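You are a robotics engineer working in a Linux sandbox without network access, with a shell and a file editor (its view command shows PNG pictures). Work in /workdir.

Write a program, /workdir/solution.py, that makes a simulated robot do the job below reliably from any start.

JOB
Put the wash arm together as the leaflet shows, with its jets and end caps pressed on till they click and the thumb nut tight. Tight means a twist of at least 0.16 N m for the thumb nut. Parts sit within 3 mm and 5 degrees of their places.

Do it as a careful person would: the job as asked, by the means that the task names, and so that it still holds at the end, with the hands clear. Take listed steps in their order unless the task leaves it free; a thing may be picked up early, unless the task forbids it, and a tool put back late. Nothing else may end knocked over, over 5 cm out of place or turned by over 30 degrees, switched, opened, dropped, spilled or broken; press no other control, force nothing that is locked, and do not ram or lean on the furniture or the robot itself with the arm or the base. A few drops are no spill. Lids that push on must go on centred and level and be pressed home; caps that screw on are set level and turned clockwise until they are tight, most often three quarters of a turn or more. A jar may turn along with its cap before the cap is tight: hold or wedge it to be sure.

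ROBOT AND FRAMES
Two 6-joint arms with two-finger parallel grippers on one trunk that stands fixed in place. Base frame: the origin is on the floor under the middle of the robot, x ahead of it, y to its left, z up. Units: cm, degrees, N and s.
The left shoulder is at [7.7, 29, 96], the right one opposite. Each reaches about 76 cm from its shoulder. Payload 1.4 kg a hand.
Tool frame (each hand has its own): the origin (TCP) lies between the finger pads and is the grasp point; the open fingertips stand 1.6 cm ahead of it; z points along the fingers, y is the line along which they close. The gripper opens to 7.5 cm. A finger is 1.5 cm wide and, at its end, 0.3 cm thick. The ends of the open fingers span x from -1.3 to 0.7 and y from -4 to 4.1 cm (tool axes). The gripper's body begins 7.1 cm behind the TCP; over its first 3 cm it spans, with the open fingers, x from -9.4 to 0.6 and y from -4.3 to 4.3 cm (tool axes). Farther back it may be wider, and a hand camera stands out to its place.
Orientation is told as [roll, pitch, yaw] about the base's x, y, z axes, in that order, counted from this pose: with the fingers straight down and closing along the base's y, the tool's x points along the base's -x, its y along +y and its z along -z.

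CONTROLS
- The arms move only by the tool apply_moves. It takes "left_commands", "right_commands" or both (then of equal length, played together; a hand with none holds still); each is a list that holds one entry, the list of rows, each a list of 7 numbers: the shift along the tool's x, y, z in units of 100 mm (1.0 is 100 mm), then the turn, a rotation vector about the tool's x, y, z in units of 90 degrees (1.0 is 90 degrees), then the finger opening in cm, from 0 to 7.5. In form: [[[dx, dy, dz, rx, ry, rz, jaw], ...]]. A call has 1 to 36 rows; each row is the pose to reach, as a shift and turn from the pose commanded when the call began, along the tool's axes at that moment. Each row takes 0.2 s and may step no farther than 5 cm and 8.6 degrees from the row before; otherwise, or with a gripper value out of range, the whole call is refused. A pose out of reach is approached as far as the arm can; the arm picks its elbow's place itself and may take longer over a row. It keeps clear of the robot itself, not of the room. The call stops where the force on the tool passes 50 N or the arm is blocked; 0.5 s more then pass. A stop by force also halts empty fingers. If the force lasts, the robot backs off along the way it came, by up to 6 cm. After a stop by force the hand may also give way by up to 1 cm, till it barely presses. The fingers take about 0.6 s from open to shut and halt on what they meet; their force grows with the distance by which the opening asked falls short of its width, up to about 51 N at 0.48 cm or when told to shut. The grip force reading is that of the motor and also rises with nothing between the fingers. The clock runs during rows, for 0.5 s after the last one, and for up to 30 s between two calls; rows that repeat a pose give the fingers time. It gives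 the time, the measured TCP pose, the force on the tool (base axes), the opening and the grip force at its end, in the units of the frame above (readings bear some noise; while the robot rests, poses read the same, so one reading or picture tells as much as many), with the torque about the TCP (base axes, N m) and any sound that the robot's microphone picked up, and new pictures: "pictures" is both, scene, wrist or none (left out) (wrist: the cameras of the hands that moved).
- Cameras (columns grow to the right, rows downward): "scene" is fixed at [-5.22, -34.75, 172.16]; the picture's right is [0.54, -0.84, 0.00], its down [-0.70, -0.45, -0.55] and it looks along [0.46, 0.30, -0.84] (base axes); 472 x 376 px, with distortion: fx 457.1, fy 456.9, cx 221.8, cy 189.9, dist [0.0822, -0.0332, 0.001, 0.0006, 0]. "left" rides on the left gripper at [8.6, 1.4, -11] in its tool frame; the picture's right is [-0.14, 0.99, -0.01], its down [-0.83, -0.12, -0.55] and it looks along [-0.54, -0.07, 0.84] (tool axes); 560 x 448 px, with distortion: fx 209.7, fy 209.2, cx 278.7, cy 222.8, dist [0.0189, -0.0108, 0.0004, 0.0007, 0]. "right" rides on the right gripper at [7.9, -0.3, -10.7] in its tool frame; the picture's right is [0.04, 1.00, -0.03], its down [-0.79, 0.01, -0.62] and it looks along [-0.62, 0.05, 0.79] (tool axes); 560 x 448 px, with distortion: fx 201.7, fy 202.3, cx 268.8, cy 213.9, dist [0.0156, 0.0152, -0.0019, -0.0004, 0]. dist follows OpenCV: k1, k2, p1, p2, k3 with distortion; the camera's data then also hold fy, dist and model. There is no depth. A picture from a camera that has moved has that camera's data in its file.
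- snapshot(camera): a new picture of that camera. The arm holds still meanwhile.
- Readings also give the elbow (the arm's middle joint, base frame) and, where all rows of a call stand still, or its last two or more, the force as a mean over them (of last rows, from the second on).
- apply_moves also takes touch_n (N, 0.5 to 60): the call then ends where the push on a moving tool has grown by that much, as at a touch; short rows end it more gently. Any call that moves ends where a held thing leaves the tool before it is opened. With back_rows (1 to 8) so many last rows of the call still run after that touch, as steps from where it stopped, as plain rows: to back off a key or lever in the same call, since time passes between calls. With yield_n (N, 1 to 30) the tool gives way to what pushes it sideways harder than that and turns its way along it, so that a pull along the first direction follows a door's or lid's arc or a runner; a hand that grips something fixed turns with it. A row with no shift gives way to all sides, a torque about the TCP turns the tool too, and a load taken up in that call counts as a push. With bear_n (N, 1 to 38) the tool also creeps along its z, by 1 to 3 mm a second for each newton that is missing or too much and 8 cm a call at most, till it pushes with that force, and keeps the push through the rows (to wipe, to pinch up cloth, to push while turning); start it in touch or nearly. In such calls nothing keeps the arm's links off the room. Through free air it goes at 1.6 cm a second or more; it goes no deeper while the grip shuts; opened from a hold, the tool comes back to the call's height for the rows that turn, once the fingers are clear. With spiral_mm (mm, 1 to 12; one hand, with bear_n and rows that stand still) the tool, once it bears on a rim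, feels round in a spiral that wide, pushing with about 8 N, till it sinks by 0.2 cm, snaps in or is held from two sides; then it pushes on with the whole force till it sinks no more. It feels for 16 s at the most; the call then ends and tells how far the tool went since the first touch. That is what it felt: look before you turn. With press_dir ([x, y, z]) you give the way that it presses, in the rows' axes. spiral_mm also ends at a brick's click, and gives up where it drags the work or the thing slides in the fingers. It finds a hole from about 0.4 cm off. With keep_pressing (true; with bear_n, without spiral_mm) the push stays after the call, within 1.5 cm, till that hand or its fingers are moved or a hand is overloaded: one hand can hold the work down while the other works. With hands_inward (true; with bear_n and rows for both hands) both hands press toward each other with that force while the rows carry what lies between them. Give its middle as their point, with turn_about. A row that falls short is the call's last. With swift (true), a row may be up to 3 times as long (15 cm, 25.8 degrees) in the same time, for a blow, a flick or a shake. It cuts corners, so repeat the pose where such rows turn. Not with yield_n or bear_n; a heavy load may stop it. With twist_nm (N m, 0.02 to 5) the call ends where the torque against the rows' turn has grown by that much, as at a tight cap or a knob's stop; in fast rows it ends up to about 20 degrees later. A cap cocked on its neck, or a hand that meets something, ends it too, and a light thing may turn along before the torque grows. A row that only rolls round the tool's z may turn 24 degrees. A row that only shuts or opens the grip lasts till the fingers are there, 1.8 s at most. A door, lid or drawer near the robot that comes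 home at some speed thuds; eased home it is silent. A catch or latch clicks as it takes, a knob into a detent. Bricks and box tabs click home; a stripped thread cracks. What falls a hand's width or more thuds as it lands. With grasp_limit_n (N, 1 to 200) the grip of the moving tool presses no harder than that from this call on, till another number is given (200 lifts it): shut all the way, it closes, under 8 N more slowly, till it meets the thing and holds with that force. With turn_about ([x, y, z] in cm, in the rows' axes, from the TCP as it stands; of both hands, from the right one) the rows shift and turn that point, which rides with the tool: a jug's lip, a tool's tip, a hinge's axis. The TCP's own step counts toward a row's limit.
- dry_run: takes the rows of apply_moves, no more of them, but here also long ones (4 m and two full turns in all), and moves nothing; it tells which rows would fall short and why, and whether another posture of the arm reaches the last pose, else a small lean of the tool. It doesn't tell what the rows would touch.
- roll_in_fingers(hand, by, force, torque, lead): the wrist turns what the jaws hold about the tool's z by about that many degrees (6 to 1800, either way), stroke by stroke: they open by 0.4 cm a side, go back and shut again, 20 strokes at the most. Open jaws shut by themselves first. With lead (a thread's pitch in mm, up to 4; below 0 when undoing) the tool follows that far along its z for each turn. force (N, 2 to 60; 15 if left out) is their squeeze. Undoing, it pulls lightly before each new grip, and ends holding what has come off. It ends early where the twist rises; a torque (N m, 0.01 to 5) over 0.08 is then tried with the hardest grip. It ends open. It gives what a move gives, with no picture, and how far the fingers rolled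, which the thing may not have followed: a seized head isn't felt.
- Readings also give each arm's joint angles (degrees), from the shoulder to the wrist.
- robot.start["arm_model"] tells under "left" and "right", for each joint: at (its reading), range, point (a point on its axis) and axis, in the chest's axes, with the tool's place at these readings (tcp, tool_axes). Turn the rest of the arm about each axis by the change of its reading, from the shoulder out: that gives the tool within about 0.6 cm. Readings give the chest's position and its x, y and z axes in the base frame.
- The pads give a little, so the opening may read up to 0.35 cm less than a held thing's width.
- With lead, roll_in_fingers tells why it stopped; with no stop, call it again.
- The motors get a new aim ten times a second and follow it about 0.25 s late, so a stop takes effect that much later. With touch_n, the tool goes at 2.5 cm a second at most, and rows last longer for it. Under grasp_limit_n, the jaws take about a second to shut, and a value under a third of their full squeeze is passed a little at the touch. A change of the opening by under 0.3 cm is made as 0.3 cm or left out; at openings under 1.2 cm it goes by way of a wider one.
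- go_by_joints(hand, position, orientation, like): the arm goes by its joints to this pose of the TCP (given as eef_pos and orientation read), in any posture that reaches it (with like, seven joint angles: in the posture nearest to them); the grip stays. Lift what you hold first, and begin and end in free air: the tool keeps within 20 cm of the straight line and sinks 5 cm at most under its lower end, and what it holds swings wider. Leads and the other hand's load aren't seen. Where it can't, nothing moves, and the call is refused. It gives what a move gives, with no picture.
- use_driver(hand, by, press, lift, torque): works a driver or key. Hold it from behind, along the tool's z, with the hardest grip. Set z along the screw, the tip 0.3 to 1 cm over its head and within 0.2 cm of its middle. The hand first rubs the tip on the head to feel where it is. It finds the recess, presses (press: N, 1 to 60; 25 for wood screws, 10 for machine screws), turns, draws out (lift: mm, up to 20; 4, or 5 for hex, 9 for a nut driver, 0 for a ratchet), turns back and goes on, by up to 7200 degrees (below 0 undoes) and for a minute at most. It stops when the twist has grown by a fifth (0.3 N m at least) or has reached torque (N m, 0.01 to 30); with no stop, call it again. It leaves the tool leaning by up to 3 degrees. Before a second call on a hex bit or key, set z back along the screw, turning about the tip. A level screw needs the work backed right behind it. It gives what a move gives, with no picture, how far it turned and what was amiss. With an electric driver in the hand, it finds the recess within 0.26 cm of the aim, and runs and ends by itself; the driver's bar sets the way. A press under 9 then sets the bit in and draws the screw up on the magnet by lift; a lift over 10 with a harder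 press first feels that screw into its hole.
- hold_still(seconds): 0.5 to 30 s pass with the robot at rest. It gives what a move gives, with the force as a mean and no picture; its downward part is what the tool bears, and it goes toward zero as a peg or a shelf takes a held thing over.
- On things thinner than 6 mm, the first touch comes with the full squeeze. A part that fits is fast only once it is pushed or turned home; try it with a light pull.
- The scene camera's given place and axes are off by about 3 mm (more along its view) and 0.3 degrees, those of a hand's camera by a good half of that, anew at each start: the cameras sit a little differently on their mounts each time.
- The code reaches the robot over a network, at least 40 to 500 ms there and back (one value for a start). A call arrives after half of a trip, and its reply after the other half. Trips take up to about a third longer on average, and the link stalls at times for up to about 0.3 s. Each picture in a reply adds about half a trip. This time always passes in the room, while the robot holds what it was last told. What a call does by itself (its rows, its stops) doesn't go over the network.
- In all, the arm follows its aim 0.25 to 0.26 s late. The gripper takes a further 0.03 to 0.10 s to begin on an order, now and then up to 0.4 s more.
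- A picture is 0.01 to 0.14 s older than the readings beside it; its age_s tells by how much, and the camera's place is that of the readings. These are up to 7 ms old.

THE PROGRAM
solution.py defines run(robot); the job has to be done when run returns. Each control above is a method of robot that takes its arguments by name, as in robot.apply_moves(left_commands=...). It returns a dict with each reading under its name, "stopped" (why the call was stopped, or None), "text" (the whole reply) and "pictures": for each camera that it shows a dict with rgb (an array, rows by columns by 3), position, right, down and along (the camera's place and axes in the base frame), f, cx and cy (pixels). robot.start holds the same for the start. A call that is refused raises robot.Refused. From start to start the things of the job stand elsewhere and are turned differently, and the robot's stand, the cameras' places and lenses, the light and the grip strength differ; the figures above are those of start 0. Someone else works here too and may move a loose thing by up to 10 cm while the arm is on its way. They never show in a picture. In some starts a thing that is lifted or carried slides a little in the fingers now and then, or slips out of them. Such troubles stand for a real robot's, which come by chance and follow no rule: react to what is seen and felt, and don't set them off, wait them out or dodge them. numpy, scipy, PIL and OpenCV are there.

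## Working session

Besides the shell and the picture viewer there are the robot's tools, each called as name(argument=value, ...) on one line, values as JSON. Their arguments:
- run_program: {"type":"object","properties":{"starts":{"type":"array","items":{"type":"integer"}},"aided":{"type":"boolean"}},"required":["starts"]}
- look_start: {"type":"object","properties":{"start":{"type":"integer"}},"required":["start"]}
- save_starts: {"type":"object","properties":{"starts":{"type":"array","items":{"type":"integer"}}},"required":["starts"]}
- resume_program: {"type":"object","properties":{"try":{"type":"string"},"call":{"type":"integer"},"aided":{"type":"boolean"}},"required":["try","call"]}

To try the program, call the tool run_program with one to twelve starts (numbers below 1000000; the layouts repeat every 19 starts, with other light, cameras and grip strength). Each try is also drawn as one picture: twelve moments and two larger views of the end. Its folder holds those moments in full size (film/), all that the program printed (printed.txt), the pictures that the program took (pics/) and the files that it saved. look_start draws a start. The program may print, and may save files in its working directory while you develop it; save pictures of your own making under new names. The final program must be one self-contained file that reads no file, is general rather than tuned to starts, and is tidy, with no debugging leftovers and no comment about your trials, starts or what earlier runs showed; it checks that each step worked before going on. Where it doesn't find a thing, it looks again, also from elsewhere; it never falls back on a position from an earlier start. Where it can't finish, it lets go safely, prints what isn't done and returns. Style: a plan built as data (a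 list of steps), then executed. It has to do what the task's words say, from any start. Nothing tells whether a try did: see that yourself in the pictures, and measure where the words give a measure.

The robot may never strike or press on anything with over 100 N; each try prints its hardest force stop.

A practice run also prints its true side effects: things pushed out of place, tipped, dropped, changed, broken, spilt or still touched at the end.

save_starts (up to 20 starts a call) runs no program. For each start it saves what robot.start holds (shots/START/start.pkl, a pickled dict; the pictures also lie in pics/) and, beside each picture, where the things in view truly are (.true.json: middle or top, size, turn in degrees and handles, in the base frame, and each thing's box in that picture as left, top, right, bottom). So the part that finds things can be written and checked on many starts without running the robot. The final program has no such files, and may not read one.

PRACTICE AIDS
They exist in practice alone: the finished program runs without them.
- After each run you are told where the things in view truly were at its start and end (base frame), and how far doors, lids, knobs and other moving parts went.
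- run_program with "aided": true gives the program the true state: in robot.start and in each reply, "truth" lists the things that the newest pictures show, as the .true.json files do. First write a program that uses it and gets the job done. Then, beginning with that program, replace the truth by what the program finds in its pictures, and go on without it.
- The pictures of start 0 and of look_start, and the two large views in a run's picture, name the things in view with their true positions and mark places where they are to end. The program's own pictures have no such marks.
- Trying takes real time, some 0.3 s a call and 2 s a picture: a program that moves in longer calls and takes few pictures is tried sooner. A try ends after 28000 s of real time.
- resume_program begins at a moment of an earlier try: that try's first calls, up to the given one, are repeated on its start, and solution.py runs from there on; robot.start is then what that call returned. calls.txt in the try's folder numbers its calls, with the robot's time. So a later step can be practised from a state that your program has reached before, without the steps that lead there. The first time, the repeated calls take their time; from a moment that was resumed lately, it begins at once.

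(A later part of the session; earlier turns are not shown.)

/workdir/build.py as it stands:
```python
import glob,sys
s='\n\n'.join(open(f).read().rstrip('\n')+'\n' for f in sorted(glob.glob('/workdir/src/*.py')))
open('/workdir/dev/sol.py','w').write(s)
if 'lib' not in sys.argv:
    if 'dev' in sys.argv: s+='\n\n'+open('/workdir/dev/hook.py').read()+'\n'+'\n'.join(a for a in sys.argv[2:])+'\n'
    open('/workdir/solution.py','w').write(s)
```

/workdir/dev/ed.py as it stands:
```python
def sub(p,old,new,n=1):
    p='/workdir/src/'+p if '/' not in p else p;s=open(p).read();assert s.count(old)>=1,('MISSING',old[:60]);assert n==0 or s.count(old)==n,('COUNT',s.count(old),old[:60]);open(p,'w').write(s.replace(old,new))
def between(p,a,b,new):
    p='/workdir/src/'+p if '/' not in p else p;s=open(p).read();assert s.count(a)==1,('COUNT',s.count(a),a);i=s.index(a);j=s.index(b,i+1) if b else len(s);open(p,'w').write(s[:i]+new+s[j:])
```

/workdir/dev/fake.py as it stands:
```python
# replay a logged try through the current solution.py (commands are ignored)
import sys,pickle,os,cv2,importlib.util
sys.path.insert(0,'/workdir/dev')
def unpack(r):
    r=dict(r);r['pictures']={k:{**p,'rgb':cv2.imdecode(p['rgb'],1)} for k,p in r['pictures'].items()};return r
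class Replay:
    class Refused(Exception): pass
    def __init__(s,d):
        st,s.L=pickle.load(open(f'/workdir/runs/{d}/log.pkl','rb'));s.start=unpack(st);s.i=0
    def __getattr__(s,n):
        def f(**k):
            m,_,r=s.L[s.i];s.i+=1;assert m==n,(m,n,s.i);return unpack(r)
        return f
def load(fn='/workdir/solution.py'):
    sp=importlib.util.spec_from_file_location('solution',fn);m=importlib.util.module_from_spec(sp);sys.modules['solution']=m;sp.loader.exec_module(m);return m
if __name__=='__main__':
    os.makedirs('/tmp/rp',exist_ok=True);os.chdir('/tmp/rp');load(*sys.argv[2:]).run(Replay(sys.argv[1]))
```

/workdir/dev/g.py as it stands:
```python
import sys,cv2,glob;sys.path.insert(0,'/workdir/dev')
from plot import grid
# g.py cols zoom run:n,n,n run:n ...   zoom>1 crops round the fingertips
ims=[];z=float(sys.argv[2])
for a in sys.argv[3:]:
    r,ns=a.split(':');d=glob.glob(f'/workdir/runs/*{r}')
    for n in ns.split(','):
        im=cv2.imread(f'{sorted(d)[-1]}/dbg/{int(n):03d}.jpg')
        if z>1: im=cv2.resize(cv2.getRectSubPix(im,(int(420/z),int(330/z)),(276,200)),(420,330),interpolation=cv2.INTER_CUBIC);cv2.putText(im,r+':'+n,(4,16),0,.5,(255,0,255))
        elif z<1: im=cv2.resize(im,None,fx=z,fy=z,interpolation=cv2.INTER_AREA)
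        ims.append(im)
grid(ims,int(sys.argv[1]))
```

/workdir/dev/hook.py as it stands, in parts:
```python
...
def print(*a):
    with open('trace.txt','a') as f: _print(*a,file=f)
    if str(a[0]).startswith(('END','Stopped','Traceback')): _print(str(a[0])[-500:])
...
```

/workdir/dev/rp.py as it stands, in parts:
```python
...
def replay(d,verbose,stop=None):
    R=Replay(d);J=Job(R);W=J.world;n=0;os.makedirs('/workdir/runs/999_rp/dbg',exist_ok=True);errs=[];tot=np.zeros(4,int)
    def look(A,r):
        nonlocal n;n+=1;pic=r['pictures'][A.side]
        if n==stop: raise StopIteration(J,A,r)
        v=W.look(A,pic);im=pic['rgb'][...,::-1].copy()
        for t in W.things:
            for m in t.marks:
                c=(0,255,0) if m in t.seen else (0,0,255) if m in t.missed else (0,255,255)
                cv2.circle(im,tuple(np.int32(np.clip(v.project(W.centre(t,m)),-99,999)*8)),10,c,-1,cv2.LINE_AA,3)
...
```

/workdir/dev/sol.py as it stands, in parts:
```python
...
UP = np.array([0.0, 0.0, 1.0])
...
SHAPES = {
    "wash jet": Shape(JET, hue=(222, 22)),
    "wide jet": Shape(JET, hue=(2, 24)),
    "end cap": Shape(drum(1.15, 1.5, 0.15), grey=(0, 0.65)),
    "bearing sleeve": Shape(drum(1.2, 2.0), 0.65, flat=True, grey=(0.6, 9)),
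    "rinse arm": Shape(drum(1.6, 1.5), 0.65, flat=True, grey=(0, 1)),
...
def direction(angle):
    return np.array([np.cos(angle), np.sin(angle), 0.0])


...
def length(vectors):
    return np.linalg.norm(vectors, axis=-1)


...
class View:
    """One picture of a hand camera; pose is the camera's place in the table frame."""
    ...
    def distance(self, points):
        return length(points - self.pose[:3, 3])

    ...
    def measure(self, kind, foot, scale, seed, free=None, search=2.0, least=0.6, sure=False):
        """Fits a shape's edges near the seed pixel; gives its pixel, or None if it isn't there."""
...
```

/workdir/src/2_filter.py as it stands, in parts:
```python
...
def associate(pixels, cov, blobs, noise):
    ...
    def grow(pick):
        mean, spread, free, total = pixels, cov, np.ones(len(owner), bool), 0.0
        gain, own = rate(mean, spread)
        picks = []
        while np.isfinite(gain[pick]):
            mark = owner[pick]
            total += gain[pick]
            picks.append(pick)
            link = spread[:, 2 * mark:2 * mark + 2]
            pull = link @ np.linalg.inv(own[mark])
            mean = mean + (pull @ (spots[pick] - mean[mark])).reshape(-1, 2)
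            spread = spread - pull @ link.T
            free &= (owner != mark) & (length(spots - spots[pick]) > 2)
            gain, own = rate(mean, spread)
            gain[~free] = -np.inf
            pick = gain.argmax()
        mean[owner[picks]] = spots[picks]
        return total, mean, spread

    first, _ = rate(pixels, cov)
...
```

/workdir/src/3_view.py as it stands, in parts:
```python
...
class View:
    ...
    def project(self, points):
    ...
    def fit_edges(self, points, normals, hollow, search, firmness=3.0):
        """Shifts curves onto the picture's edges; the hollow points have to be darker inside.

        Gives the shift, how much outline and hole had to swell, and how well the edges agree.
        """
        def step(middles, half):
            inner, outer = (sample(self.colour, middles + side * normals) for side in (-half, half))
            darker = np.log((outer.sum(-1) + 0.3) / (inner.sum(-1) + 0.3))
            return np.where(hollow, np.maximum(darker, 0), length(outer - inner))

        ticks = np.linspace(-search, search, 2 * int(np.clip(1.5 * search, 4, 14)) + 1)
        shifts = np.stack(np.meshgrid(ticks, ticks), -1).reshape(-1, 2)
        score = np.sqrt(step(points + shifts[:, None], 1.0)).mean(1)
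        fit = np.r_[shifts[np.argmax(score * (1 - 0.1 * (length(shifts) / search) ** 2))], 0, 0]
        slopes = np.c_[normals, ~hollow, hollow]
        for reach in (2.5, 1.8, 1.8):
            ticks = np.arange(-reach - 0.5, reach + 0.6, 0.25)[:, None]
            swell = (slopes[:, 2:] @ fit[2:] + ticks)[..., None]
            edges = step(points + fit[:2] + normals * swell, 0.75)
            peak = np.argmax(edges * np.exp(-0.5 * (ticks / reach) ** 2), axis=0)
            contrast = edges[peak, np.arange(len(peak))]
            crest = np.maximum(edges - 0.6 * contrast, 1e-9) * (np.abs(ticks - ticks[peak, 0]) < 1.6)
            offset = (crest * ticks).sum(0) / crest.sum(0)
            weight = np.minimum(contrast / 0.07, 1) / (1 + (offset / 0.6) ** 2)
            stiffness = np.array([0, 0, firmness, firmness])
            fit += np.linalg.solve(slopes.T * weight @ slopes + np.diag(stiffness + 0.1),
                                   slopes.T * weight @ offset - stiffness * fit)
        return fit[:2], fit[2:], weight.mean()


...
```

```bash
cd /workdir/runs; for s in 7 14 17; do echo "== $s"; sed -n '/screw_on/,$p' 016_start$s/trace.txt | awk '/^  N/{n=1} !n || /^  N/' | sed 's/pad\[[^]]*\]//; s/parts [0-9/]*//' | cut -c1-175 | head -$([ $s = 7 ] && echo 52 || echo 34); done; grep -h "trying\|forget" 016*/trace.txt
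```

```text
== 7
== 14
== 17
rinse arm: the rinse arm isn't where it was; trying again
thrust ring: the thrust ring isn't where it was; trying again
thrust ring: the thrust ring isn't where it was; trying again
[74 191s] forget
```

```bash
cd /workdir/runs; for s in 7 14 17; do echo "== $s"; sed -n '/STEP 3/,$p' 016_start$s/trace.txt | awk '/^  N/{n=1} /carry_to/{c=1} (c && !n) || /^  N/' | sed 's/pad\[[^]]*\]//; s/parts [0-9/]*//' | cut -c1-175 | head -$([ $s = 7 ] && echo 48 || echo 34); done
```

```text
== 7
  #73 c118 l carry_to.travel  w2.85 wash 10/0  load 1/0 in[0.34 0.01 2.34] rel[-0.5   0.38 10.99] TRUE[-0.43  0.39 10.8 ] tilt 1
  #74 c120 l line_up.hover  w2.85 wash 9/0  load 1/0 in[0.34 0.02 2.33] rel[0.71 0.21 8.65] TRUE[0.67 0.2  8.5 ] tilt 0
  #75 c121 l line_up.hover  w2.85 wash 9/0  load 1/0 in[0.34 0.02 2.33] rel[0.53 0.23 8.93] TRUE[0.57 0.18 8.7 ] tilt 0
  #76 c125 l line_up.look  w2.85 wash 9/0  load 1/0 in[0.34 0.02 2.33] rel[0.49 0.44 8.92] TRUE[0.52 0.37 8.7 ] tilt 0
  #77 c127 l line_up.look  w2.85 wash 9/0  load 1/0 in[0.34 0.02 2.33] rel[0.52 0.39 8.9 ] TRUE[0.52 0.37 8.7 ] tilt 0
  #78 c129 l touch_down.bear  w2.85 wash 9/0  load 1/0 in[0.34 0.02 2.33] rel[0.54 0.44 8.62] TRUE[0.58 0.49 8.5 ] tilt 1
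[129 320s] gauge L 
  #79 c130 l gauge.look  w2.85 wash 9/0  load 1/0 in[0.34 0.02 2.33] rel[0.54 0.45 8.63] TRUE[0.58 0.49 8.5 ] tilt 1
  #80 c132 l line_up.hover  w2.85 wash 10/0  load 1/0 in[0.28 0.01 2.41] rel[-0.05  0.26  8.89] TRUE[-0.09  0.29  8.8 ] tilt 0
  #81 c137 l line_up.look  w2.85 wash 9/1  load 1/0 in[0.28 0.01 2.41] rel[-0.08 -0.08  8.85] TRUE[-0.1  -0.03  8.7 ] tilt 1
  #82 c139 l touch_down.bear  w2.85 wash 9/0  load 1/0 in[0.28 0.01 2.41] rel[-0.01 -0.07  7.81] TRUE[0.  0.  7.7] tilt 0
  #83 c140 l bear  w2.85 wash 7/2  load 1/0 in[0.29 0.01 2.4 ] rel[-0.   -0.15  7.6 ] TRUE[ 0.03 -0.1   7.8 ] tilt 1
  N h 23 M [-0.4, -0.15, -0.05] F [-3.1, 4.1, 8.0] lag -0.09 w 2.85 [([47.0, -1.6, 81.9], 29.0, 1), -92.0, 73.0, -107.0]
  N h -7 M [0.03, -0.09, 0.06] F [-2.1, -1.0, 11.2] lag 0.71 w 2.85 [([47.0, -1.6, 81.9], -1.0, 0), -92.0, 73.0, -107.0]
  N h -36 M [-0.19, 0.08, -0.02] F [1.4, 0.3, 12.0] lag 0.91 w 2.85 [([47.0, -1.6, 81.9], -30.0, 0), -92.0, 73.0, -107.0]
  N h -67 M [-0.16, 0.16, 0.04] F [-1.1, 3.0, 9.6] lag 0.61 w 2.83 [([47.0, -1.6, 81.9], -60.0, 0), -92.0, 73.0, -107.0]
  N h -96 M [-0.09, 0.35, 0.05] F [-0.8, 2.0, 9.4] lag 0.56 w 2.83 [([46.9, -1.6, 81.9], -90.0, 0), -92.0, 73.0, -107.0]
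  N h -6 M [-0.36, -0.1, 0.01] F [0.2, 0.9, 12.6] lag 1.05 w 2.83 [([47.0, -1.7, 81.9], -118.0, 0), -92.0, 73.0, -107.0]
  N h -36 M [-0.25, 0.14, 0.04] F [-0.3, 1.4, 11.8] lag 0.89 w 2.83 [([47.0, -1.8, 81.9], -148.0, 0), -92.0, 73.0, -107.0]
  N h -66 M [-0.12, 0.16, 0.04] F [-0.1, 0.6, 10.5] lag 0.69 w 2.83 [([47.0, -1.8, 81.8], -178.0, 0), -92.0, 73.0, -107.0]
  N h -96 M [-0.1, 0.41, 0.02] F [1.1, 1.1, 10.7] lag 0.88 w 2.83 [([47.0, -1.8, 81.8], 152.0, 0), -92.0, 73.0, -107.0]
  N h -7 M [-0.29, -0.09, 0.03] F [0.0, 0.6, 9.1] lag 0.71 w 2.8 [([47.0, -1.9, 81.8], 124.0, 0), -92.0, 73.0, -107.0]
  N h -37 M [-0.11, 0.07, 0.05] F [1.6, -1.0, 13.5] lag 0.57 w 2.8 [([47.0, -1.9, 81.8], 94.0, 0), -92.0, 73.0, -107.0]
  N h -66 M [-0.19, 0.16, 0.04] F [-0.8, 1.3, 10.9] lag 0.76 w 2.8 [([47.0, -1.9, 81.8], 65.0, 0), -92.0, 73.0, -107.0]
  N h -96 M [-0.07, 0.35, 0.01] F [0.1, 1.9, 12.7] lag 0.68 w 2.8 [([47.0, -1.9, 81.8], 35.0, 0), -92.0, 73.0, -107.0]
  N h -7 M [-0.04, 0.0, 0.06] F [1.6, -2.5, 12.1] lag 0.73 w 2.77 [([47.1, -2.0, 81.8], 6.0, 0), -93.0, 72.0, -108.0]
  N h -36 M [-0.31, 0.06, 0.06] F [-0.5, 1.8, 11.6] lag 0.67 w 2.77 [([47.2, -2.1, 81.8], -23.0, 0), -93.0, 72.0, -108.0]
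  N h -66 M [-0.18, 0.29, 0.07] F [-0.7, 2.6, 11.8] lag 0.94 w 2.77 [([47.1, -2.2, 81.8], -53.0, 0), -93.0, 72.0, -108.0]
  N h -96 M [-0.1, 0.44, 0.09] F [0.0, 2.9, 14.3] lag 0.50 w 2.77 [([47.0, -2.3, 81.8], -83.0, 1), -93.0, 72.0, -108.0]
  N h -7 M [-0.07, 0.03, 0.08] F [1.1, -1.5, 12.5] lag 0.76 w 2.75 [([47.1, -2.4, 81.7], -112.0, 0), -93.0, 72.0, -108.0]
  N h -37 M [-0.22, 0.17, 0.03] F [-0.7, 0.5, 10.5] lag 0.68 w 2.75 [([47.1, -2.4, 81.7], -142.0, 0), -93.0, 72.0, -108.0]
  N h -66 M [-0.08, 0.34, 0.06] F [1.8, -1.2, 10.3] lag 0.60 w 2.75 [([47.1, -2.4, 81.7], -172.0, 0), -93.0, 72.0, -108.0]
  N h -96 M [-0.17, 0.29, 0.06] F [-3.1, 2.6, 8.1] lag 0.62 w 2.75 [([47.0, -2.4, 81.7], 159.0, 1), -93.0, 72.0, -108.0]
  N h -7 M [-0.23, -0.04, 0.05] F [-2.4, 1.9, 9.4] lag 0.80 w 2.75 [([46.9, -2.4, 81.7], 130.0, 0), -93.0, 72.0, -108.0]
  N h -36 M [-0.17, 0.08, 0.04] F [0.0, 0.1, 11.1] lag 0.82 w 2.75 [([46.9, -2.4, 81.7], 100.0, 0), -93.0, 72.0, -108.0]
  N h -66 M [-0.16, 0.29, 0.05] F [-0.5, 3.5, 10.5] lag 0.92 w 2.75 [([46.9, -2.5, 81.7], 70.0, 0), -94.0, 72.0, -108.0]
  N h -96 M [-0.04, 0.33, 0.06] F [-1.4, 2.6, 8.9] lag 0.56 w 2.75 [([46.8, -2.5, 81.7], 40.0, 1), -94.0, 72.0, -108.0]
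  N h -7 M [-0.17, 0.01, 0.02] F [-2.8, 2.2, 10.5] lag 0.74 w 2.77 [([46.9, -2.6, 81.7], 10.0, 0), -94.0, 71.0, -109.0]
  N h -37 M [-0.15, 0.04, 0.05] F [-3.5, 2.1, 9.9] lag 0.62 w 2.77 [([46.9, -2.6, 81.6], -20.0, 0), -94.0, 71.0, -109.0]
  N h -66 M [-0.15, 0.34, 0.02] F [-2.4, 3.7, 10.0] lag 0.84 w 2.77 [([46.8, -2.6, 81.6], -49.0, 0), -94.0, 71.0, -109.0]
  N h -96 M [-0.06, 0.29, 0.08] F [-2.8, 2.9, 9.6] lag 0.67 w 2.77 [([46.7, -2.6, 81.7], -79.0, 1), -94.0, 71.0, -109.0]
  N h -7 M [0.08, 0.11, 0.02] F [-1.0, -0.3, 12.1] lag 0.47 w 0.0 [([46.8, -2.7, 81.6], -107.0, 0), -94.0, 71.0, -109.0]
  N h -37 M [0.1, 0.09, 0.07] F [-0.1, 0.2, 11.7] lag 0.48 w 0.0 [([46.8, -2.7, 81.6], -134.0, 0), -94.0, 71.0, -109.0]
  N h -67 M [0.07, 0.05, 0.03] F [-1.7, 2.0, 8.8] lag 0.53 w 0.0 [([46.8, -2.7, 81.6], -160.0, 0), -94.0, 71.0, -109.0]
  N h -97 M [0.07, 0.02, 0.06] F [-4.3, 1.7, 8.7] lag 0.52 w 0.0 [([46.8, -2.7, 81.6], -174.0, 0), -94.0, 71.0, -109.0]
  N h -7 M [0.07, 0.09, 0.04] F [1.7, -2.0, 13.5] lag 0.61 w 0.0 [([46.8, -2.7, 81.6], 157.0, 0), -94.0, 71.0, -109.0]
  N h -36 M [0.1, 0.06, 0.05] F [0.4, -0.4, 11.7] lag 0.75 w 0.0 [([46.8, -2.7, 81.6], 129.0, 0), -94.0, 71.0, -109.0]
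  N h -67 M [0.08, 0.0, 0.05] F [1.2, -0.2, 9.6] lag 0.44 w 0.0 [([46.8, -2.7, 81.6], 104.0, 0), -94.0, 71.0, -109.0]
== 14
  #57 c94 l carry_to.travel  w2.78 wash 10/0  load 1/0 in[ 0.46 -0.    2.42] rel[ 0.63  0.46 10.7 ] TRUE[ 0.59  0.39 10.7 ] tilt 0
  #58 c96 l line_up.hover  w2.78 wash 10/0  load 1/0 in[ 0.46 -0.    2.42] rel[0.52 0.16 9.12] TRUE[0.53 0.09 9.1 ] tilt 0
  #59 c101 l line_up.hover  w2.78 wash 10/0  load 1/0 in[ 0.45 -0.    2.42] rel[0.59 0.19 8.48] TRUE[0.53 0.09 8.5 ] tilt 0
  #60 c102 l line_up.hover  w2.78 wash 10/0  load 1/0 in[ 0.44 -0.    2.43] rel[0.77 0.14 9.08] TRUE[0.73 0.05 9.1 ] tilt 0
  #61 c104 l line_up.hover  w2.78 wash 10/0  load 1/0 in[ 0.43 -0.01  2.43] rel[0.72 0.1  8.77] TRUE[0.73 0.05 8.8 ] tilt 0
  #62 c106 l touch_down.bear  w2.78 wash 10/0  load 1/0 in[ 0.43 -0.01  2.44] rel[0.69 0.08 8.45] TRUE[0.73 0.05 8.5 ] tilt 0
[106 294s] gauge L 
  #63 c107 l gauge.look  w2.78 wash 10/0  load 1/0 in[ 0.42 -0.01  2.43] rel[0.69 0.08 8.47] TRUE[0.73 0.05 8.5 ] tilt 0
  #64 c109 l line_up.hover  w2.78 wash 10/0  load 1/0 in[0.45 0.   2.37] rel[0.03 0.12 8.  ] TRUE[0. 0. 8.] tilt 0
  #65 c110 l line_up.hover  w2.78 wash 10/0  load 1/0 in[0.45 0.   2.37] rel[-0.31 -0.23  9.82] TRUE[-0.36 -0.23  9.9 ] tilt 2
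  #66 c111 l line_up.hover  w2.78 wash 10/0  load 1/0 in[0.44 0.   2.37] rel[-0.19 -0.17  9.54] TRUE[-0.26 -0.25  9.6 ] tilt 1
  #67 c112 l line_up.hover  w2.78 wash 10/0  load 1/0 in[0.44 0.   2.38] rel[0.01 0.11 8.02] TRUE[0. 0. 8.] tilt 0
  #68 c113 l line_up.hover  w2.78 wash 10/0  load 1/0 in[0.44 0.   2.38] rel[ 0.11 -0.05  8.53] TRUE[ 0.15 -0.24  8.6 ] tilt 0
  #69 c114 l line_up.hover  w2.78 wash 10/0  load 1/0 in[0.44 0.   2.38] rel[-0.34 -0.25  9.94] TRUE[-0.28 -0.34 10.  ] tilt 2
  #70 c115 l line_up.hover  w2.78 wash 10/0  load 1/0 in[ 0.43 -0.    2.38] rel[-0.02 -0.16  9.46] TRUE[ 0.03 -0.31  9.5 ] tilt 1
  #71 c116 l line_up.hover  w2.78 wash 10/0  load 1/0 in[ 0.43 -0.    2.38] rel[-0.02  0.06  8.42] TRUE[-0.02 -0.1   8.4 ] tilt 0
  #72 c117 l line_up.hover  w2.78 wash 10/0  load 1/0 in[ 0.43 -0.    2.38] rel[ 0.01 -0.26  8.98] TRUE[ 0.01 -0.41  9.  ] tilt 1
  #73 c119 l line_up.hover  w2.78 wash 10/0  load 1/0 in[ 0.43 -0.    2.38] rel[-0.04 -0.11  8.97] TRUE[-0.04 -0.19  9.  ] tilt 1
  #74 c121 l touch_down.bear  w2.78 wash 10/0  load 1/0 in[ 0.43 -0.    2.38] rel[-0.    0.06  7.94] TRUE[0. 0. 8.] tilt 0
  #75 c122 l bear  w2.78 wash 9/1  load 1/0 in[ 0.43 -0.    2.37] rel[0.02 0.03 7.84] TRUE[0. 0. 8.] tilt 0
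  N h 26 M [0.0, -0.01, 0.01] F [0.3, -0.9, 10.1] lag -0.08 w 2.78 [([50.3, -0.6, 82.1], -108.0, 0), 12.0, 102.0, -77.0]
  N h -4 M [0.06, 0.04, 0.05] F [2.1, -2.5, 12.8] lag 0.47 w 2.78 [([50.3, -0.6, 82.1], -137.0, 0), 12.0, 102.0, -77.0]
  N h -34 M [-0.08, -0.14, 0.06] F [-1.6, 0.4, 11.8] lag 0.28 w 2.78 [([50.3, -0.6, 82.1], -168.0, 0), 12.0, 102.0, -77.0]
  N h -64 M [-0.07, -0.1, 0.08] F [-1.9, 1.1, 10.7] lag 0.66 w 2.78 [([50.3, -0.6, 82.1], 163.0, 0), 12.0, 102.0, -77.0]
  N h -94 M [0.06, 0.16, 0.03] F [-2.8, 1.9, 10.4] lag 0.80 w 2.78 [([50.3, -0.6, 82.1], 133.0, 0), 12.0, 102.0, -77.0]
  N h -4 M [-0.07, 0.0, 0.07] F [1.8, -1.7, 12.9] lag 0.75 w 2.78 [([50.3, -0.7, 82.0], 103.0, 0), 12.0, 102.0, -77.0]
  N h -34 M [0.03, 0.18, 0.03] F [2.5, -0.9, 12.3] lag 0.42 w 2.78 [([50.3, -0.7, 82.0], 72.0, 0), 12.0, 102.0, -77.0]
  N h -64 M [-0.09, 0.12, 0.05] F [-1.3, 1.0, 10.2] lag 0.73 w 2.78 [([50.3, -0.7, 82.0], 42.0, 0), 12.0, 102.0, -77.0]
  N h -94 M [-0.22, -0.35, 0.0] F [-5.6, 2.8, 9.8] lag 0.40 w 2.78 [([50.4, -0.7, 82.0], 12.0, 0), 12.0, 102.0, -77.0]
  N h -4 M [-0.01, -0.08, 0.04] F [-0.9, 0.4, 11.5] lag 0.51 w 2.78 [([50.3, -0.6, 82.0], -18.0, 0), 12.0, 102.0, -77.0]
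  N h -34 M [-0.15, 0.19, 0.03] F [1.4, -1.2, 12.6] lag 0.74 w 2.78 [([50.3, -0.6, 82.0], -48.0, 0), 12.0, 102.0, -77.0]
  N h -64 M [-0.1, 0.16, 0.05] F [-2.7, 1.9, 10.6] lag 1.07 w 2.78 [([50.3, -0.6, 82.0], -78.0, 0), 12.0, 102.0, -77.0]
  N h -94 M [-0.17, 0.19, 0.05] F [-2.4, 2.7, 10.6] lag 1.23 w 2.78 [([50.3, -0.6, 82.0], -108.0, 0), 12.0, 102.0, -77.0]
  N h -4 M [0.0, 0.06, 0.07] F [3.0, -1.0, 11.8] lag 0.54 w 2.75 [([50.4, -0.7, 82.0], -138.0, 0), 12.0, 102.0, -77.0]
== 17
  #55 c90 l carry_to.travel  w2.72 wash 8/0  load 1/0 in[ 0.11 -0.01  2.17] rel[-0.03  0.26 10.54] TRUE[-0.05  0.3  10.65] tilt 0
  #56 c92 l line_up.hover  w2.72 wash 8/0  load 1/0 in[ 0.11 -0.01  2.17] rel[0.28 0.43 8.58] TRUE[0.23 0.45 8.65] tilt 1
  #57 c94 l line_up.look  w2.72 wash 8/0  load 1/0 in[ 0.1  -0.01  2.17] rel[0.46 0.39 8.57] TRUE[0.44 0.38 8.65] tilt 1
  #58 c96 l touch_down.bear  w2.72 wash 7/1  load 0/0 in[ 0.1  -0.01  2.17] rel[0.48 0.49 8.2 ] TRUE[0.42 0.48 8.25] tilt 1
[96 251s] gauge L 
  #59 c97 l gauge.look  w2.72 wash 8/0  load 1/0 in[ 0.08 -0.01  2.15] rel[0.49 0.47 8.22] TRUE[0.42 0.48 8.25] tilt 1
  #60 c99 l line_up.hover  w2.72 wash 6/2  load 1/0 in[ 0.09 -0.01  2.14] rel[-0.05 -0.01  8.58] TRUE[-0.1  -0.02  8.65] tilt 1
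  #61 c103 l line_up.look  w2.72 wash 8/0  load 1/0 in[ 0.1  -0.01  2.14] rel[-0.01 -0.12  8.58] TRUE[ 0.02 -0.1   8.65] tilt 0
  #62 c105 l touch_down.bear  w2.72 wash 8/0  load 0/0 in[ 0.09 -0.01  2.15] rel[-0.02 -0.12  7.66] TRUE[-0.08 -0.12  7.85] tilt 1
  #63 c106 l bear  w2.72 wash 8/0  load 0/0 in[ 0.09 -0.01  2.16] rel[-0.   -0.13  7.6 ] TRUE[ 0.02 -0.1   7.75] tilt 1
  N h 38 M [-0.14, -0.14, 0.01] F [-1.0, 0.7, 10.3] lag -0.05 w 2.72 [([41.6, 15.5, 83.1], 89.0, 1), -101.0, 81.0, -100.0]
  N h 9 M [-0.15, -0.03, 0.05] F [0.0, 0.9, 11.6] lag 0.88 w 2.72 [([41.6, 15.5, 83.1], 58.0, 0), -102.0, 81.0, -100.0]
  N h -22 M [-0.05, 0.03, 0.06] F [1.2, -0.1, 12.4] lag 0.56 w 2.72 [([41.6, 15.5, 83.1], 27.0, 0), -102.0, 81.0, -100.0]
  N h -51 M [-0.15, 0.09, 0.03] F [-1.3, 0.6, 11.7] lag 0.92 w 2.72 [([41.6, 15.5, 83.1], -3.0, 0), -102.0, 81.0, -100.0]
  N h -82 M [-0.01, 0.11, 0.05] F [0.0, 0.2, 10.2] lag 0.56 w 2.72 [([41.6, 15.5, 83.1], -34.0, 0), -102.0, 81.0, -100.0]
  N h 8 M [-0.1, 0.01, 0.03] F [0.1, -0.8, 11.4] lag 0.74 w 2.72 [([41.6, 15.5, 83.0], -64.0, 0), -102.0, 81.0, -100.0]
  N h -22 M [-0.03, -0.04, 0.03] F [-0.6, 0.2, 9.8] lag 0.62 w 2.72 [([41.6, 15.5, 83.0], -94.0, 0), -102.0, 81.0, -100.0]
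  N h -51 M [-0.16, 0.18, 0.08] F [0.4, 0.7, 10.0] lag 0.72 w 2.72 [([41.6, 15.5, 83.0], -124.0, 0), -102.0, 81.0, -100.0]
  N h -81 M [-0.11, 0.19, 0.02] F [-1.1, 1.0, 9.7] lag 0.74 w 2.72 [([41.5, 15.5, 83.0], -154.0, 0), -102.0, 81.0, -100.0]
  N h 8 M [-0.25, -0.08, 0.02] F [1.7, 0.4, 9.6] lag 0.64 w 2.72 [([41.5, 15.6, 83.0], 176.0, 0), -101.0, 81.0, -100.0]
  N h -21 M [-0.24, 0.05, 0.05] F [-0.4, 0.2, 8.5] lag 0.81 w 2.72 [([41.5, 15.6, 83.0], 146.0, 0), -101.0, 81.0, -100.0]
  N h -51 M [-0.17, 0.21, 0.04] F [-0.6, 1.7, 11.8] lag 0.79 w 2.72 [([41.5, 15.5, 83.0], 116.0, 0), -101.0, 81.0, -100.0]
  N h -82 M [-0.01, 0.15, 0.03] F [1.3, 0.5, 11.0] lag 0.68 w 2.72 [([41.5, 15.5, 83.0], 86.0, 0), -101.0, 80.0, -101.0]
  N h 8 M [-0.17, -0.05, 0.07] F [1.4, 0.2, 12.3] lag 0.73 w 2.72 [([41.5, 15.5, 83.0], 56.0, 0), -101.0, 80.0, -101.0]
  N h -22 M [-0.12, -0.02, 0.04] F [-1.4, 0.5, 11.4] lag 0.71 w 2.72 [([41.5, 15.5, 83.0], 26.0, 0), -101.0, 80.0, -101.0]
  N h -52 M [-0.19, 0.16, 0.06] F [-1.3, 0.4, 10.6] lag 0.69 w 2.72 [([41.5, 15.5, 83.0], -4.0, 0), -101.0, 80.0, -101.0]
  N h -82 M [0.01, 0.13, 0.07] F [-0.9, 0.3, 11.8] lag 0.48 w 2.72 [([41.5, 15.5, 82.9], -34.0, 0), -101.0, 80.0, -101.0]
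  N h 9 M [-0.17, -0.05, 0.07] F [0.5, 0.6, 10.1] lag 0.84 w 2.72 [([41.5, 15.5, 82.9], -64.0, 0), -101.0, 80.0, -101.0]
  N h -21 M [-0.18, 0.02, 0.08] F [-0.3, 1.1, 9.6] lag 0.82 w 2.72 [([41.5, 15.5, 82.9], -94.0, 0), -101.0, 80.0, -101.0]
  N h -51 M [-0.15, 0.22, 0.03] F [-0.2, 0.3, 12.1] lag 0.80 w 2.72 [([41.5, 15.5, 82.9], -124.0, 0), -101.0, 80.0, -101.0]
  N h -82 M [-0.04, 0.1, 0.07] F [-1.0, 1.3, 10.0] lag 0.58 w 2.72 [([41.5, 15.5, 82.9], -154.0, 0), -101.0, 80.0, -101.0]
  N h 8 M [-0.17, -0.07, 0.05] F [-0.3, 0.0, 10.1] lag 0.73 w 2.72 [([41.6, 15.3, 82.9], 176.0, 0), -101.0, 80.0, -101.0]
  N h -22 M [-0.15, 0.05, 0.06] F [0.4, 0.4, 10.8] lag 0.65 w 2.72 [([41.6, 15.3, 82.9], 146.0, 0), -101.0, 80.0, -101.0]
  N h -52 M [-0.2, 0.15, 0.06] F [0.0, -0.1, 12.2] lag 0.69 w 2.72 [([41.5, 15.3, 82.9], 116.0, 0), -102.0, 80.0, -101.0]
```

```bash
cd /workdir/runs; grep -B3 "trying" 016*/trace.txt | cut -c1-170
```

```text
016_start14/trace.txt-[38 108s] pick L 22 rinse arm[47.8 35.2  0.4]
016_start14/trace.txt-  #25 c39 l pick.travel pad[47.85 35.12  5.46] w4.61 wash 0/0 parts 6/1 off[ 0.03 -0.11  4.12] 4/1
016_start14/trace.txt-  #26 c40 l pick.hover pad[47.9  35.28  3.37] w4.61 wash 0/0 parts 5/2 off[0.09 0.07 2.02] 3/2
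016_start14/trace.txt:rinse arm: the rinse arm isn't where it was; trying again
--
016_start7/trace.txt-[65 166s] pick L 14 thrust ring[39.3 27.4  0.4]
016_start7/trace.txt-  #40 c66 l pick.travel pad[39.48 27.68  6.31] w3.90 wash 1/0 parts 3/0 off[0.21 0.29 5.11] 1/0
016_start7/trace.txt-  #41 c67 l pick.hover pad[39.13 27.27  3.11] w3.90 wash 0/0 parts 3/1 off[-0.16 -0.11  1.91] 0/1
016_start7/trace.txt:thrust ring: the thrust ring isn't where it was; trying again
--
016_start7/trace.txt-  #43 c70 l pick.travel pad[47.63 27.83  6.12] w3.90 wash 1/0 parts 3/0 off[ 0.23 -0.04  4.93] 1/0
016_start7/trace.txt-  #44 c71 l pick.hover pad[47.55 27.91  3.22] w3.90 wash 1/0 parts 3/0 off[0.14 0.07 2.03] 1/0
016_start7/trace.txt-  #45 c72 l pick.hover pad[47.18 27.86  1.14] w3.90 wash 1/0 parts 2/1 off[-0.23  0.01 -0.06] 0/1
016_start7/trace.txt:thrust ring: the thrust ring isn't where it was; trying again
```

```bash
cd /workdir/dev; python3 g.py 3 2 016_start14:25,26 016_start7:40,41,44,45; grep -A12 "pick L 14 thrust ring.39" ../runs/016_start7/trace.txt | cut -c1-150
```

```text
[65 166s] pick L 14 thrust ring[39.3 27.4  0.4]
  #40 c66 l pick.travel pad[39.48 27.68  6.31] w3.90 wash 1/0 parts 3/0 off[0.21 0.29 5.11] 1/0
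  #41 c67 l pick.hover pad[39.13 27.27  3.11] w3.90 wash 0/0 parts 3/1 off[-0.16 -0.11  1.91] 0/1
thrust ring: the thrust ring isn't where it was; trying again
[67 173s] recover
  #42 c69 l recover.rise pad[38.63 27.31  6.65] w4.90 wash 0/0 parts 3/1
[69 177s] pick L 14 thrust ring[47.5 27.9  0.3]
  #43 c70 l pick.travel pad[47.63 27.83  6.12] w3.90 wash 1/0 parts 3/0 off[ 0.23 -0.04  4.93] 1/0
  #44 c71 l pick.hover pad[47.55 27.91  3.22] w3.90 wash 1/0 parts 3/0 off[0.14 0.07 2.03] 1/0
  #45 c72 l pick.hover pad[47.18 27.86  1.14] w3.90 wash 1/0 parts 2/1 off[-0.23  0.01 -0.06] 0/1
thrust ring: the thrust ring isn't where it was; trying again
[72 187s] recover
  #46 c74 l recover.rise pad[46.72 27.92  4.53] w4.90 wash 1/0 parts 2/1
```

View /workdir/v/a.png

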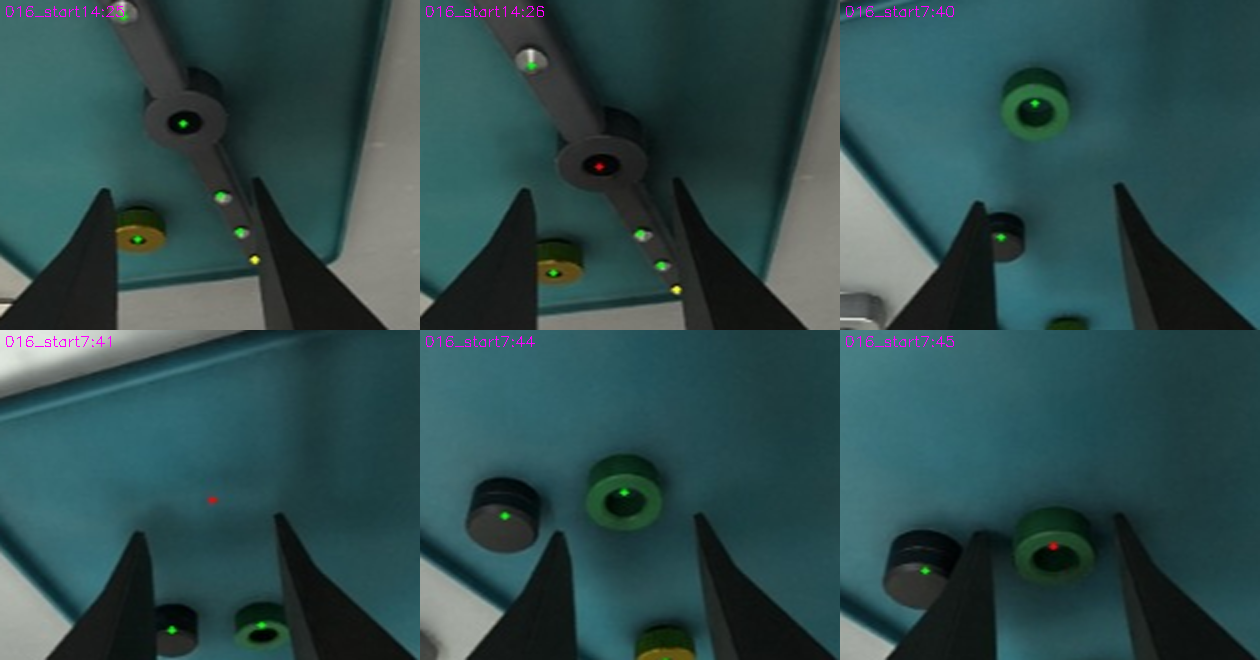

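```bash
cd /workdir/dev; cat > m1.py <<'EOF'
# collect measure() calls on near parts in replays, with truth labels -> data/meas.pkl (crops)
from rp import *
import rp,sol,copy
S=[];cur={}
fe=View.fit_edges
def fe2(s,*a,**k): r=fe(s,*a,**k);cur['fit']=r;return r
View.fit_edges=fe2
me=View.measure
def me2(s,kind,foot,scale,seed,free=None,search=2.0,least=.6,sure=False):
    cur['fit']=None;r=me(s,kind,foot,scale,seed,free,search,least,sure)
    if free is not None and not SHAPES[kind].steel and cur['fit'] and s.distance(foot)<22:
        S.append((kind,s.distance(foot),r is not None,cur['fit'][2],*cur['fit'][1],length(cur['fit'][0]),cur['run'],len(os.listdir('/workdir/runs/999_rp/dbg'))+3))
    return r
View.measure=me2
for d in sys.argv[1:]:
    os.system('rm -f /workdir/runs/999_rp/dbg/*');cur['run']=d;replay(d,False)
for k in SHAPES:
    A=np.array([s[1:7] for s in S if s[0]==k and s[2]],float)
    if len(A): print(k,len(A),'q',np.percentile(A[:,2],[2,10,50]),'growth',np.percentile(A[:,3],[2,50,98]),'bore',np.percentile(A[:,4],[2,50,98]))
for s in S:
    if not s[2]: print(s[0],np.array(s[1:7],float),s[7:])
EOF
python3 m1.py 016_start7 016_start14 015_start2 015_start8 2>&1 | tail -42
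```

```text
wash jet 223 q [0.72 0.78 0.86] growth [-0.23  0.02  0.26] bore [0. 0. 0.]
wide jet 27 q [0.69 0.69 0.78] growth [-0.28  0.04  0.22] bore [0. 0. 0.]
end cap 43 q [0.61 0.67 0.79] growth [0.03 0.32 0.7 ] bore [0. 0. 0.]
bearing sleeve 22 q [0.61 0.66 0.81] growth [-0.2   0.32  0.42] bore [-0.33 -0.12  0.43]
rinse arm 23 q [0.64 0.65 0.71] growth [-0.11  0.08  0.24] bore [-0.35 -0.16  0.57]
thrust ring 41 q [0.61 0.64 0.68] growth [-0.36 -0.21  0.09] bore [-0.67 -0.08  0.21]
thumb nut 49 q [0.69 0.7  0.76] growth [-0.86 -0.38 -0.01] bore [-0.37 -0.2  -0.04]
bearing sleeve [15.66  0.    0.6   0.19  0.05  0.17] ('016_start7', 22)
bearing sleeve [15.68  0.    0.59  0.32  0.33  0.07] ('016_start7', 24)
thrust ring [14.38  0.    0.59 -0.12 -0.04  5.66] ('016_start7', 27)
thrust ring [12.79  0.    0.53 -0.03  0.08  9.73] ('016_start7', 28)
thrust ring [12.81  0.    0.53  0.09  0.1   9.18] ('016_start7', 29)
rinse arm [15.01  0.    0.54 -0.06  0.11  0.18] ('016_start7', 34)
rinse arm [15.01  0.    0.53  0.07  0.46  0.54] ('016_start7', 35)
rinse arm [15.02  0.    0.53 -0.01  0.39  0.57] ('016_start7', 36)
thrust ring [16.41  0.    0.14  0.06 -0.05  7.94] ('016_start7', 41)
thrust ring [19.52  0.    0.1  -0.07  0.03  3.07] ('016_start7', 42)
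thrust ring [15.9   0.    0.09 -0.02 -0.04  5.58] ('016_start7', 43)
thrust ring [15.03  0.    0.59 -0.27 -0.08  2.53] ('016_start7', 45)
end cap [18.64  0.    0.37  0.56  0.    7.64] ('016_start7', 46)
thrust ring [14.99  0.    0.59  0.08 -0.1   0.13] ('016_start7', 62)
thrust ring [14.98  0.    0.35  0.01  0.05  7.86] ('016_start7', 65)
thrust ring [14.98  0.    0.35  0.24  0.17  7.68] ('016_start7', 66)
thrust ring [14.98  0.    0.36  0.33 -0.14  8.19] ('016_start7', 67)
bearing sleeve [15.59  0.    0.5  -0.27  0.32  1.42] ('016_start14', 22)
bearing sleeve [15.59  0.    0.47 -0.15  0.25  1.37] ('016_start14', 23)
rinse arm [15.54  0.    0.55  0.31  0.27  0.64] ('016_start14', 36)
rinse arm [15.55  0.    0.55  0.28  0.44  0.57] ('016_start14', 37)
rinse arm [15.57  0.    0.58  0.19  0.24  0.66] ('016_start14', 38)
thrust ring [15.37  0.    0.44 -0.13  0.14  5.92] ('016_start14', 49)
thrust ring [15.37  0.    0.43 -0.25  0.26  0.37] ('016_start14', 50)
thrust ring [15.37  0.    0.4  -0.01  0.11  5.46] ('016_start14', 51)
wash jet [18.78  0.    0.54  0.04  0.    2.37] ('015_start2', 19)
end cap [15.81  0.    0.42  0.33  0.    4.11] ('015_start2', 23)
wash jet [21.31  0.    0.46  0.21  0.    8.61] ('015_start2', 24)
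wash jet [15.58  0.    0.46 -0.06  0.    5.15] ('015_start2', 36)
wash jet [14.95  0.    0.42 -0.27  0.   10.59] ('015_start2', 38)
thrust ring [17.11  0.    0.57 -0.25 -0.05  6.49] ('015_start2', 44)
wash jet [18.98  0.    0.53 -0.4   0.    7.03] ('015_start2', 65)
wash jet [18.47  0.    0.43 -0.21  0.   12.64] ('015_start2', 67)
wash jet [15.93  0.    0.47 -0.09  0.    7.57] ('015_start2', 68)
wash jet [20.82  0.    0.41 -0.11  0.    8.07] ('015_start2', 68)
```

```bash
cd /workdir/dev; python3 g.py 3 3 016_start7:28,66,35 016_start14:23,50 015_start2:38; grep -E "#(27|28|29|6[3-7]) " ../runs/016_start7/trace.txt | cut -c1-170;  grep -E "#(2[0-3]|4[89]|5[01]) " ../runs/016_start14/trace.txt | cut -c1-170
```

```text
  #27 c44 l pick.hover pad[47.69 33.06  3.16] w4.55 wash 1/0 parts 6/2 off[-0.14 -0.15  1.83] 5/1
  #28 c45 l pick.hover pad[47.86 33.27  1.32] w4.55 wash 0/0 parts 5/2 off[ 0.02  0.05 -0.01] 4/1
  #29 c47 l pick.look pad[47.87 33.24  1.33] w3.08 wash 0/0 parts 5/1 off[ 0.03  0.01 -0.01] 4/1
  #63 c102 l line_up.look pad[47.19 -1.86  9.77] w2.35 wash 10/0 parts 3/1 load 1/0 in[ 0.17 -0.01  1.9 ] rel[-0.05 -0.15  8.99] TRUE[-0.1  -0.03  9.05] tilt 1
  #64 c104 l slide_on pad[47.14 -1.69  8.14] w2.35 wash 8/2 parts 3/1 load 1/0 in[ 0.17 -0.01  1.9 ] rel[ 0.09 -0.14  7.37] TRUE[ 0.12 -0.07  7.45] tilt 0
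  #65 c105 l slide_on pad[47.06 -1.78  6.68] w2.35 wash 8/2 parts 0/2 load 0/0 in[ 0.17 -0.01  1.9 ] rel[-0.03 -0.06  5.91] TRUE[0.   0.   5.95] tilt 1
  #66 c106 l slide_on pad[47.14 -1.75  6.62] w2.35 wash 10/0 parts 1/1 load 0/0 in[ 0.17 -0.01  1.91] rel[ 0.   -0.16  5.84] TRUE[0.   0.   5.95] tilt 1
  #67 c107 l slide_on.bear pad[47.06 -1.69  6.57] w2.35 wash 10/0 parts 1/1 load 0/0 in[ 0.18 -0.01  1.89] rel[ 0.03 -0.07  5.81] TRUE[-0.03  0.1   5.85] tilt 1
  #20 c31 l slide_on pad[50.34 -0.62  8.92] w2.22 wash 10/0 parts 8/0 load 1/0 in[ 0.3  -0.    2.36] rel[ 0.03 -0.16  7.67] TRUE[-0.02 -0.1   7.8 ] tilt 0
  #21 c32 l slide_on pad[50.09 -0.67  6.86] w2.21 wash 10/0 parts 7/0 load 1/0 in[ 0.31 -0.    2.36] rel[0.05 0.09 5.61] TRUE[0.02 0.1  5.6 ] tilt 1
  #22 c33 l slide_on pad[50.28 -0.7   3.91] w2.21 wash 8/0 parts 3/0 load 0/0 in[ 0.3  -0.    2.37] rel[ 0.01 -0.02  2.66] TRUE[0.  0.  2.6] tilt 0
  #23 c34 l slide_on.bear pad[50.27 -0.65  3.88] w2.21 wash 8/0 parts 3/0 load 0/0 in[ 0.3  -0.    2.38] rel[0.04 0.   2.62] TRUE[0.  0.  2.6] tilt 0
  #48 c79 r slide_on pad[50.46 -0.62  8.29] w2.35 wash 9/1 parts 4/2 load 1/0 in[ 0.12 -0.01  1.87] rel[ 0.15 -0.15  7.57] TRUE[ 0.17 -0.14  7.65] tilt 0
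  #49 c80 r slide_on pad[50.42 -0.71  6.64] w2.34 wash 9/0 parts 1/2 load 0/0 in[ 0.12 -0.01  1.87] rel[ 0.05 -0.05  5.91] TRUE[ 0.08 -0.12  5.95] tilt 0
  #50 c81 r slide_on pad[50.41 -0.78  6.7 ] w2.34 wash 9/0 parts 2/1 load 0/0 in[ 0.12 -0.01  1.87] rel[-0.   -0.03  5.98] TRUE[0.   0.   6.05] tilt 0
  #51 c82 r slide_on.bear pad[50.32 -0.83  6.6 ] w2.34 wash 8/1 parts 2/1 load 0/0 in[ 0.12 -0.01  1.87] rel[-0.03  0.07  5.88] TRUE[0.   0.   5.95] tilt 0
```

View /workdir/v/a.png

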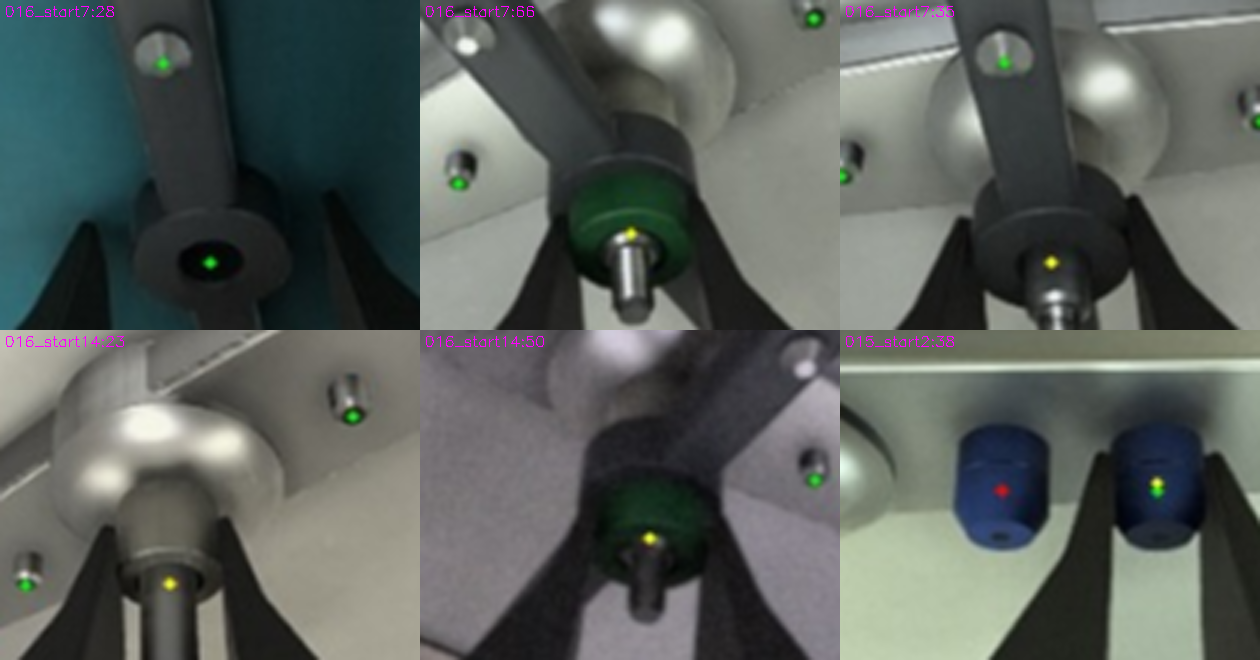

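```bash
cd /workdir/dev; python3 - <<'EOF'
from ed import *
sub('2_filter.py','''        mean[owner[picks]] = spots[picks]
        return total, mean, spread
''','''        rest = np.zeros(mean.shape)
        rest[owner[picks]] = (spots[picks] - mean[owner[picks]]) / 2
        return total, mean + rest, spread + np.diag(rest.ravel() ** 2)
''')
sub('3_view.py','''            return np.where(hollow, np.maximum(darker, 0), length(outer - inner))
''','''            return np.where(hollow, np.maximum(darker, 0), length(outer - inner) / (0.4 + 0.1 * (outer + inner).sum(-1)))
''')
sub('3_view.py','''        slopes = np.c_[normals, ~hollow, hollow]
''','''        slopes = np.c_[normals, ~hollow, hollow]
        tolerance = 0.5 + 0.01 * np.ptp(points, axis=0).max()
''')
sub('3_view.py','(offset / 0.6) ** 2','(offset / tolerance) ** 2')
sub('/workdir/dev/m1.py','''    return r
View.measure=me2''','''    if free is not None and not SHAPES[kind].steel and r is not None:
        for _ in range(2):
            f=foot+direction(np.random.rand()*7)*(1.5+2*np.random.rand());cur['fit']=None;me(s,kind,f,scale,s.project(f+UP*SHAPES[kind].centre*scale),free,search,least,sure)
            if cur['fit']: NEG.append((s.distance(f),cur['fit'][2]))
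    return r
NEG=[]
View.measure=me2''')
sub('/workdir/dev/m1.py','for s in S:\n',"NEG=np.array(NEG);print('neg near',np.percentile(NEG[NEG[:,0]<22,1],[50,90,97,99.5]),'far',np.percentile(NEG[NEG[:,0]>22,1],[50,90,97,99.5]))\nfor s in S:\n")
sub('/workdir/dev/m1.py','if not s[2]:',"if not s[2] and s[3]>.3:")
EOF
cd ..; python3 build.py lib; cd dev; python3 m1.py 016_start7 016_start14 015_start2 015_start8 2>&1 | tail -42
```

```text
016_start7 pics 124 wash err med 0.32 max 1.74 [792  20 551  30] things 11
016_start14 pics 116 wash err med 0.10 max 1.78 [767  27 507  18] things 11
015_start2 pics 80 wash err med 0.02 max 0.54 [228   1 325   0] things 11
015_start8 pics 45 wash err med 0.23 max 2.06 [ 57   0 188   8] things 17
wash jet 231 q [0.84 0.88 0.92] growth [-0.35 -0.07  0.2 ] bore [0. 0. 0.]
wide jet 27 q [0.81 0.85 0.88] growth [-0.5  -0.08  0.11] bore [0. 0. 0.]
end cap 44 q [0.86 0.88 0.91] growth [-0.02  0.26  0.68] bore [0. 0. 0.]
bearing sleeve 23 q [0.64 0.69 0.86] growth [-0.23  0.26  0.53] bore [-0.33 -0.1   0.51]
rinse arm 29 q [0.65 0.67 0.83] growth [-0.12  0.08  0.29] bore [-0.37 -0.13  0.57]
thrust ring 48 q [0.7  0.73 0.81] growth [-0.48 -0.29  0.23] bore [-0.77 -0.22  0.22]
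thumb nut 49 q [0.79 0.8  0.85] growth [-1.05 -0.4   0.01] bore [-0.38 -0.2  -0.05]
neg near [0.36 0.51 0.61 0.91] far [0.4  0.91 0.96 0.98]
bearing sleeve [15.67  0.    0.6  -0.09  0.17  0.35] ('016_start7', 22)
end cap [18.65  0.    0.47  0.68  0.    7.9 ] ('016_start7', 46)
thrust ring [14.99  0.    0.47  0.05  0.16  7.9 ] ('016_start7', 65)
thrust ring [14.99  0.    0.47  0.3   0.27  7.75] ('016_start7', 66)
thrust ring [14.98  0.    0.51  0.42 -0.07  8.23] ('016_start7', 67)
bearing sleeve [15.55  0.    0.59 -0.31  0.36  1.36] ('016_start14', 22)
bearing sleeve [15.56  0.    0.56 -0.17  0.39  1.21] ('016_start14', 23)
thrust ring [15.37  0.    0.55 -0.37  0.37  5.66] ('016_start14', 49)
thrust ring [15.37  0.    0.55 -0.21  0.3   0.36] ('016_start14', 50)
```

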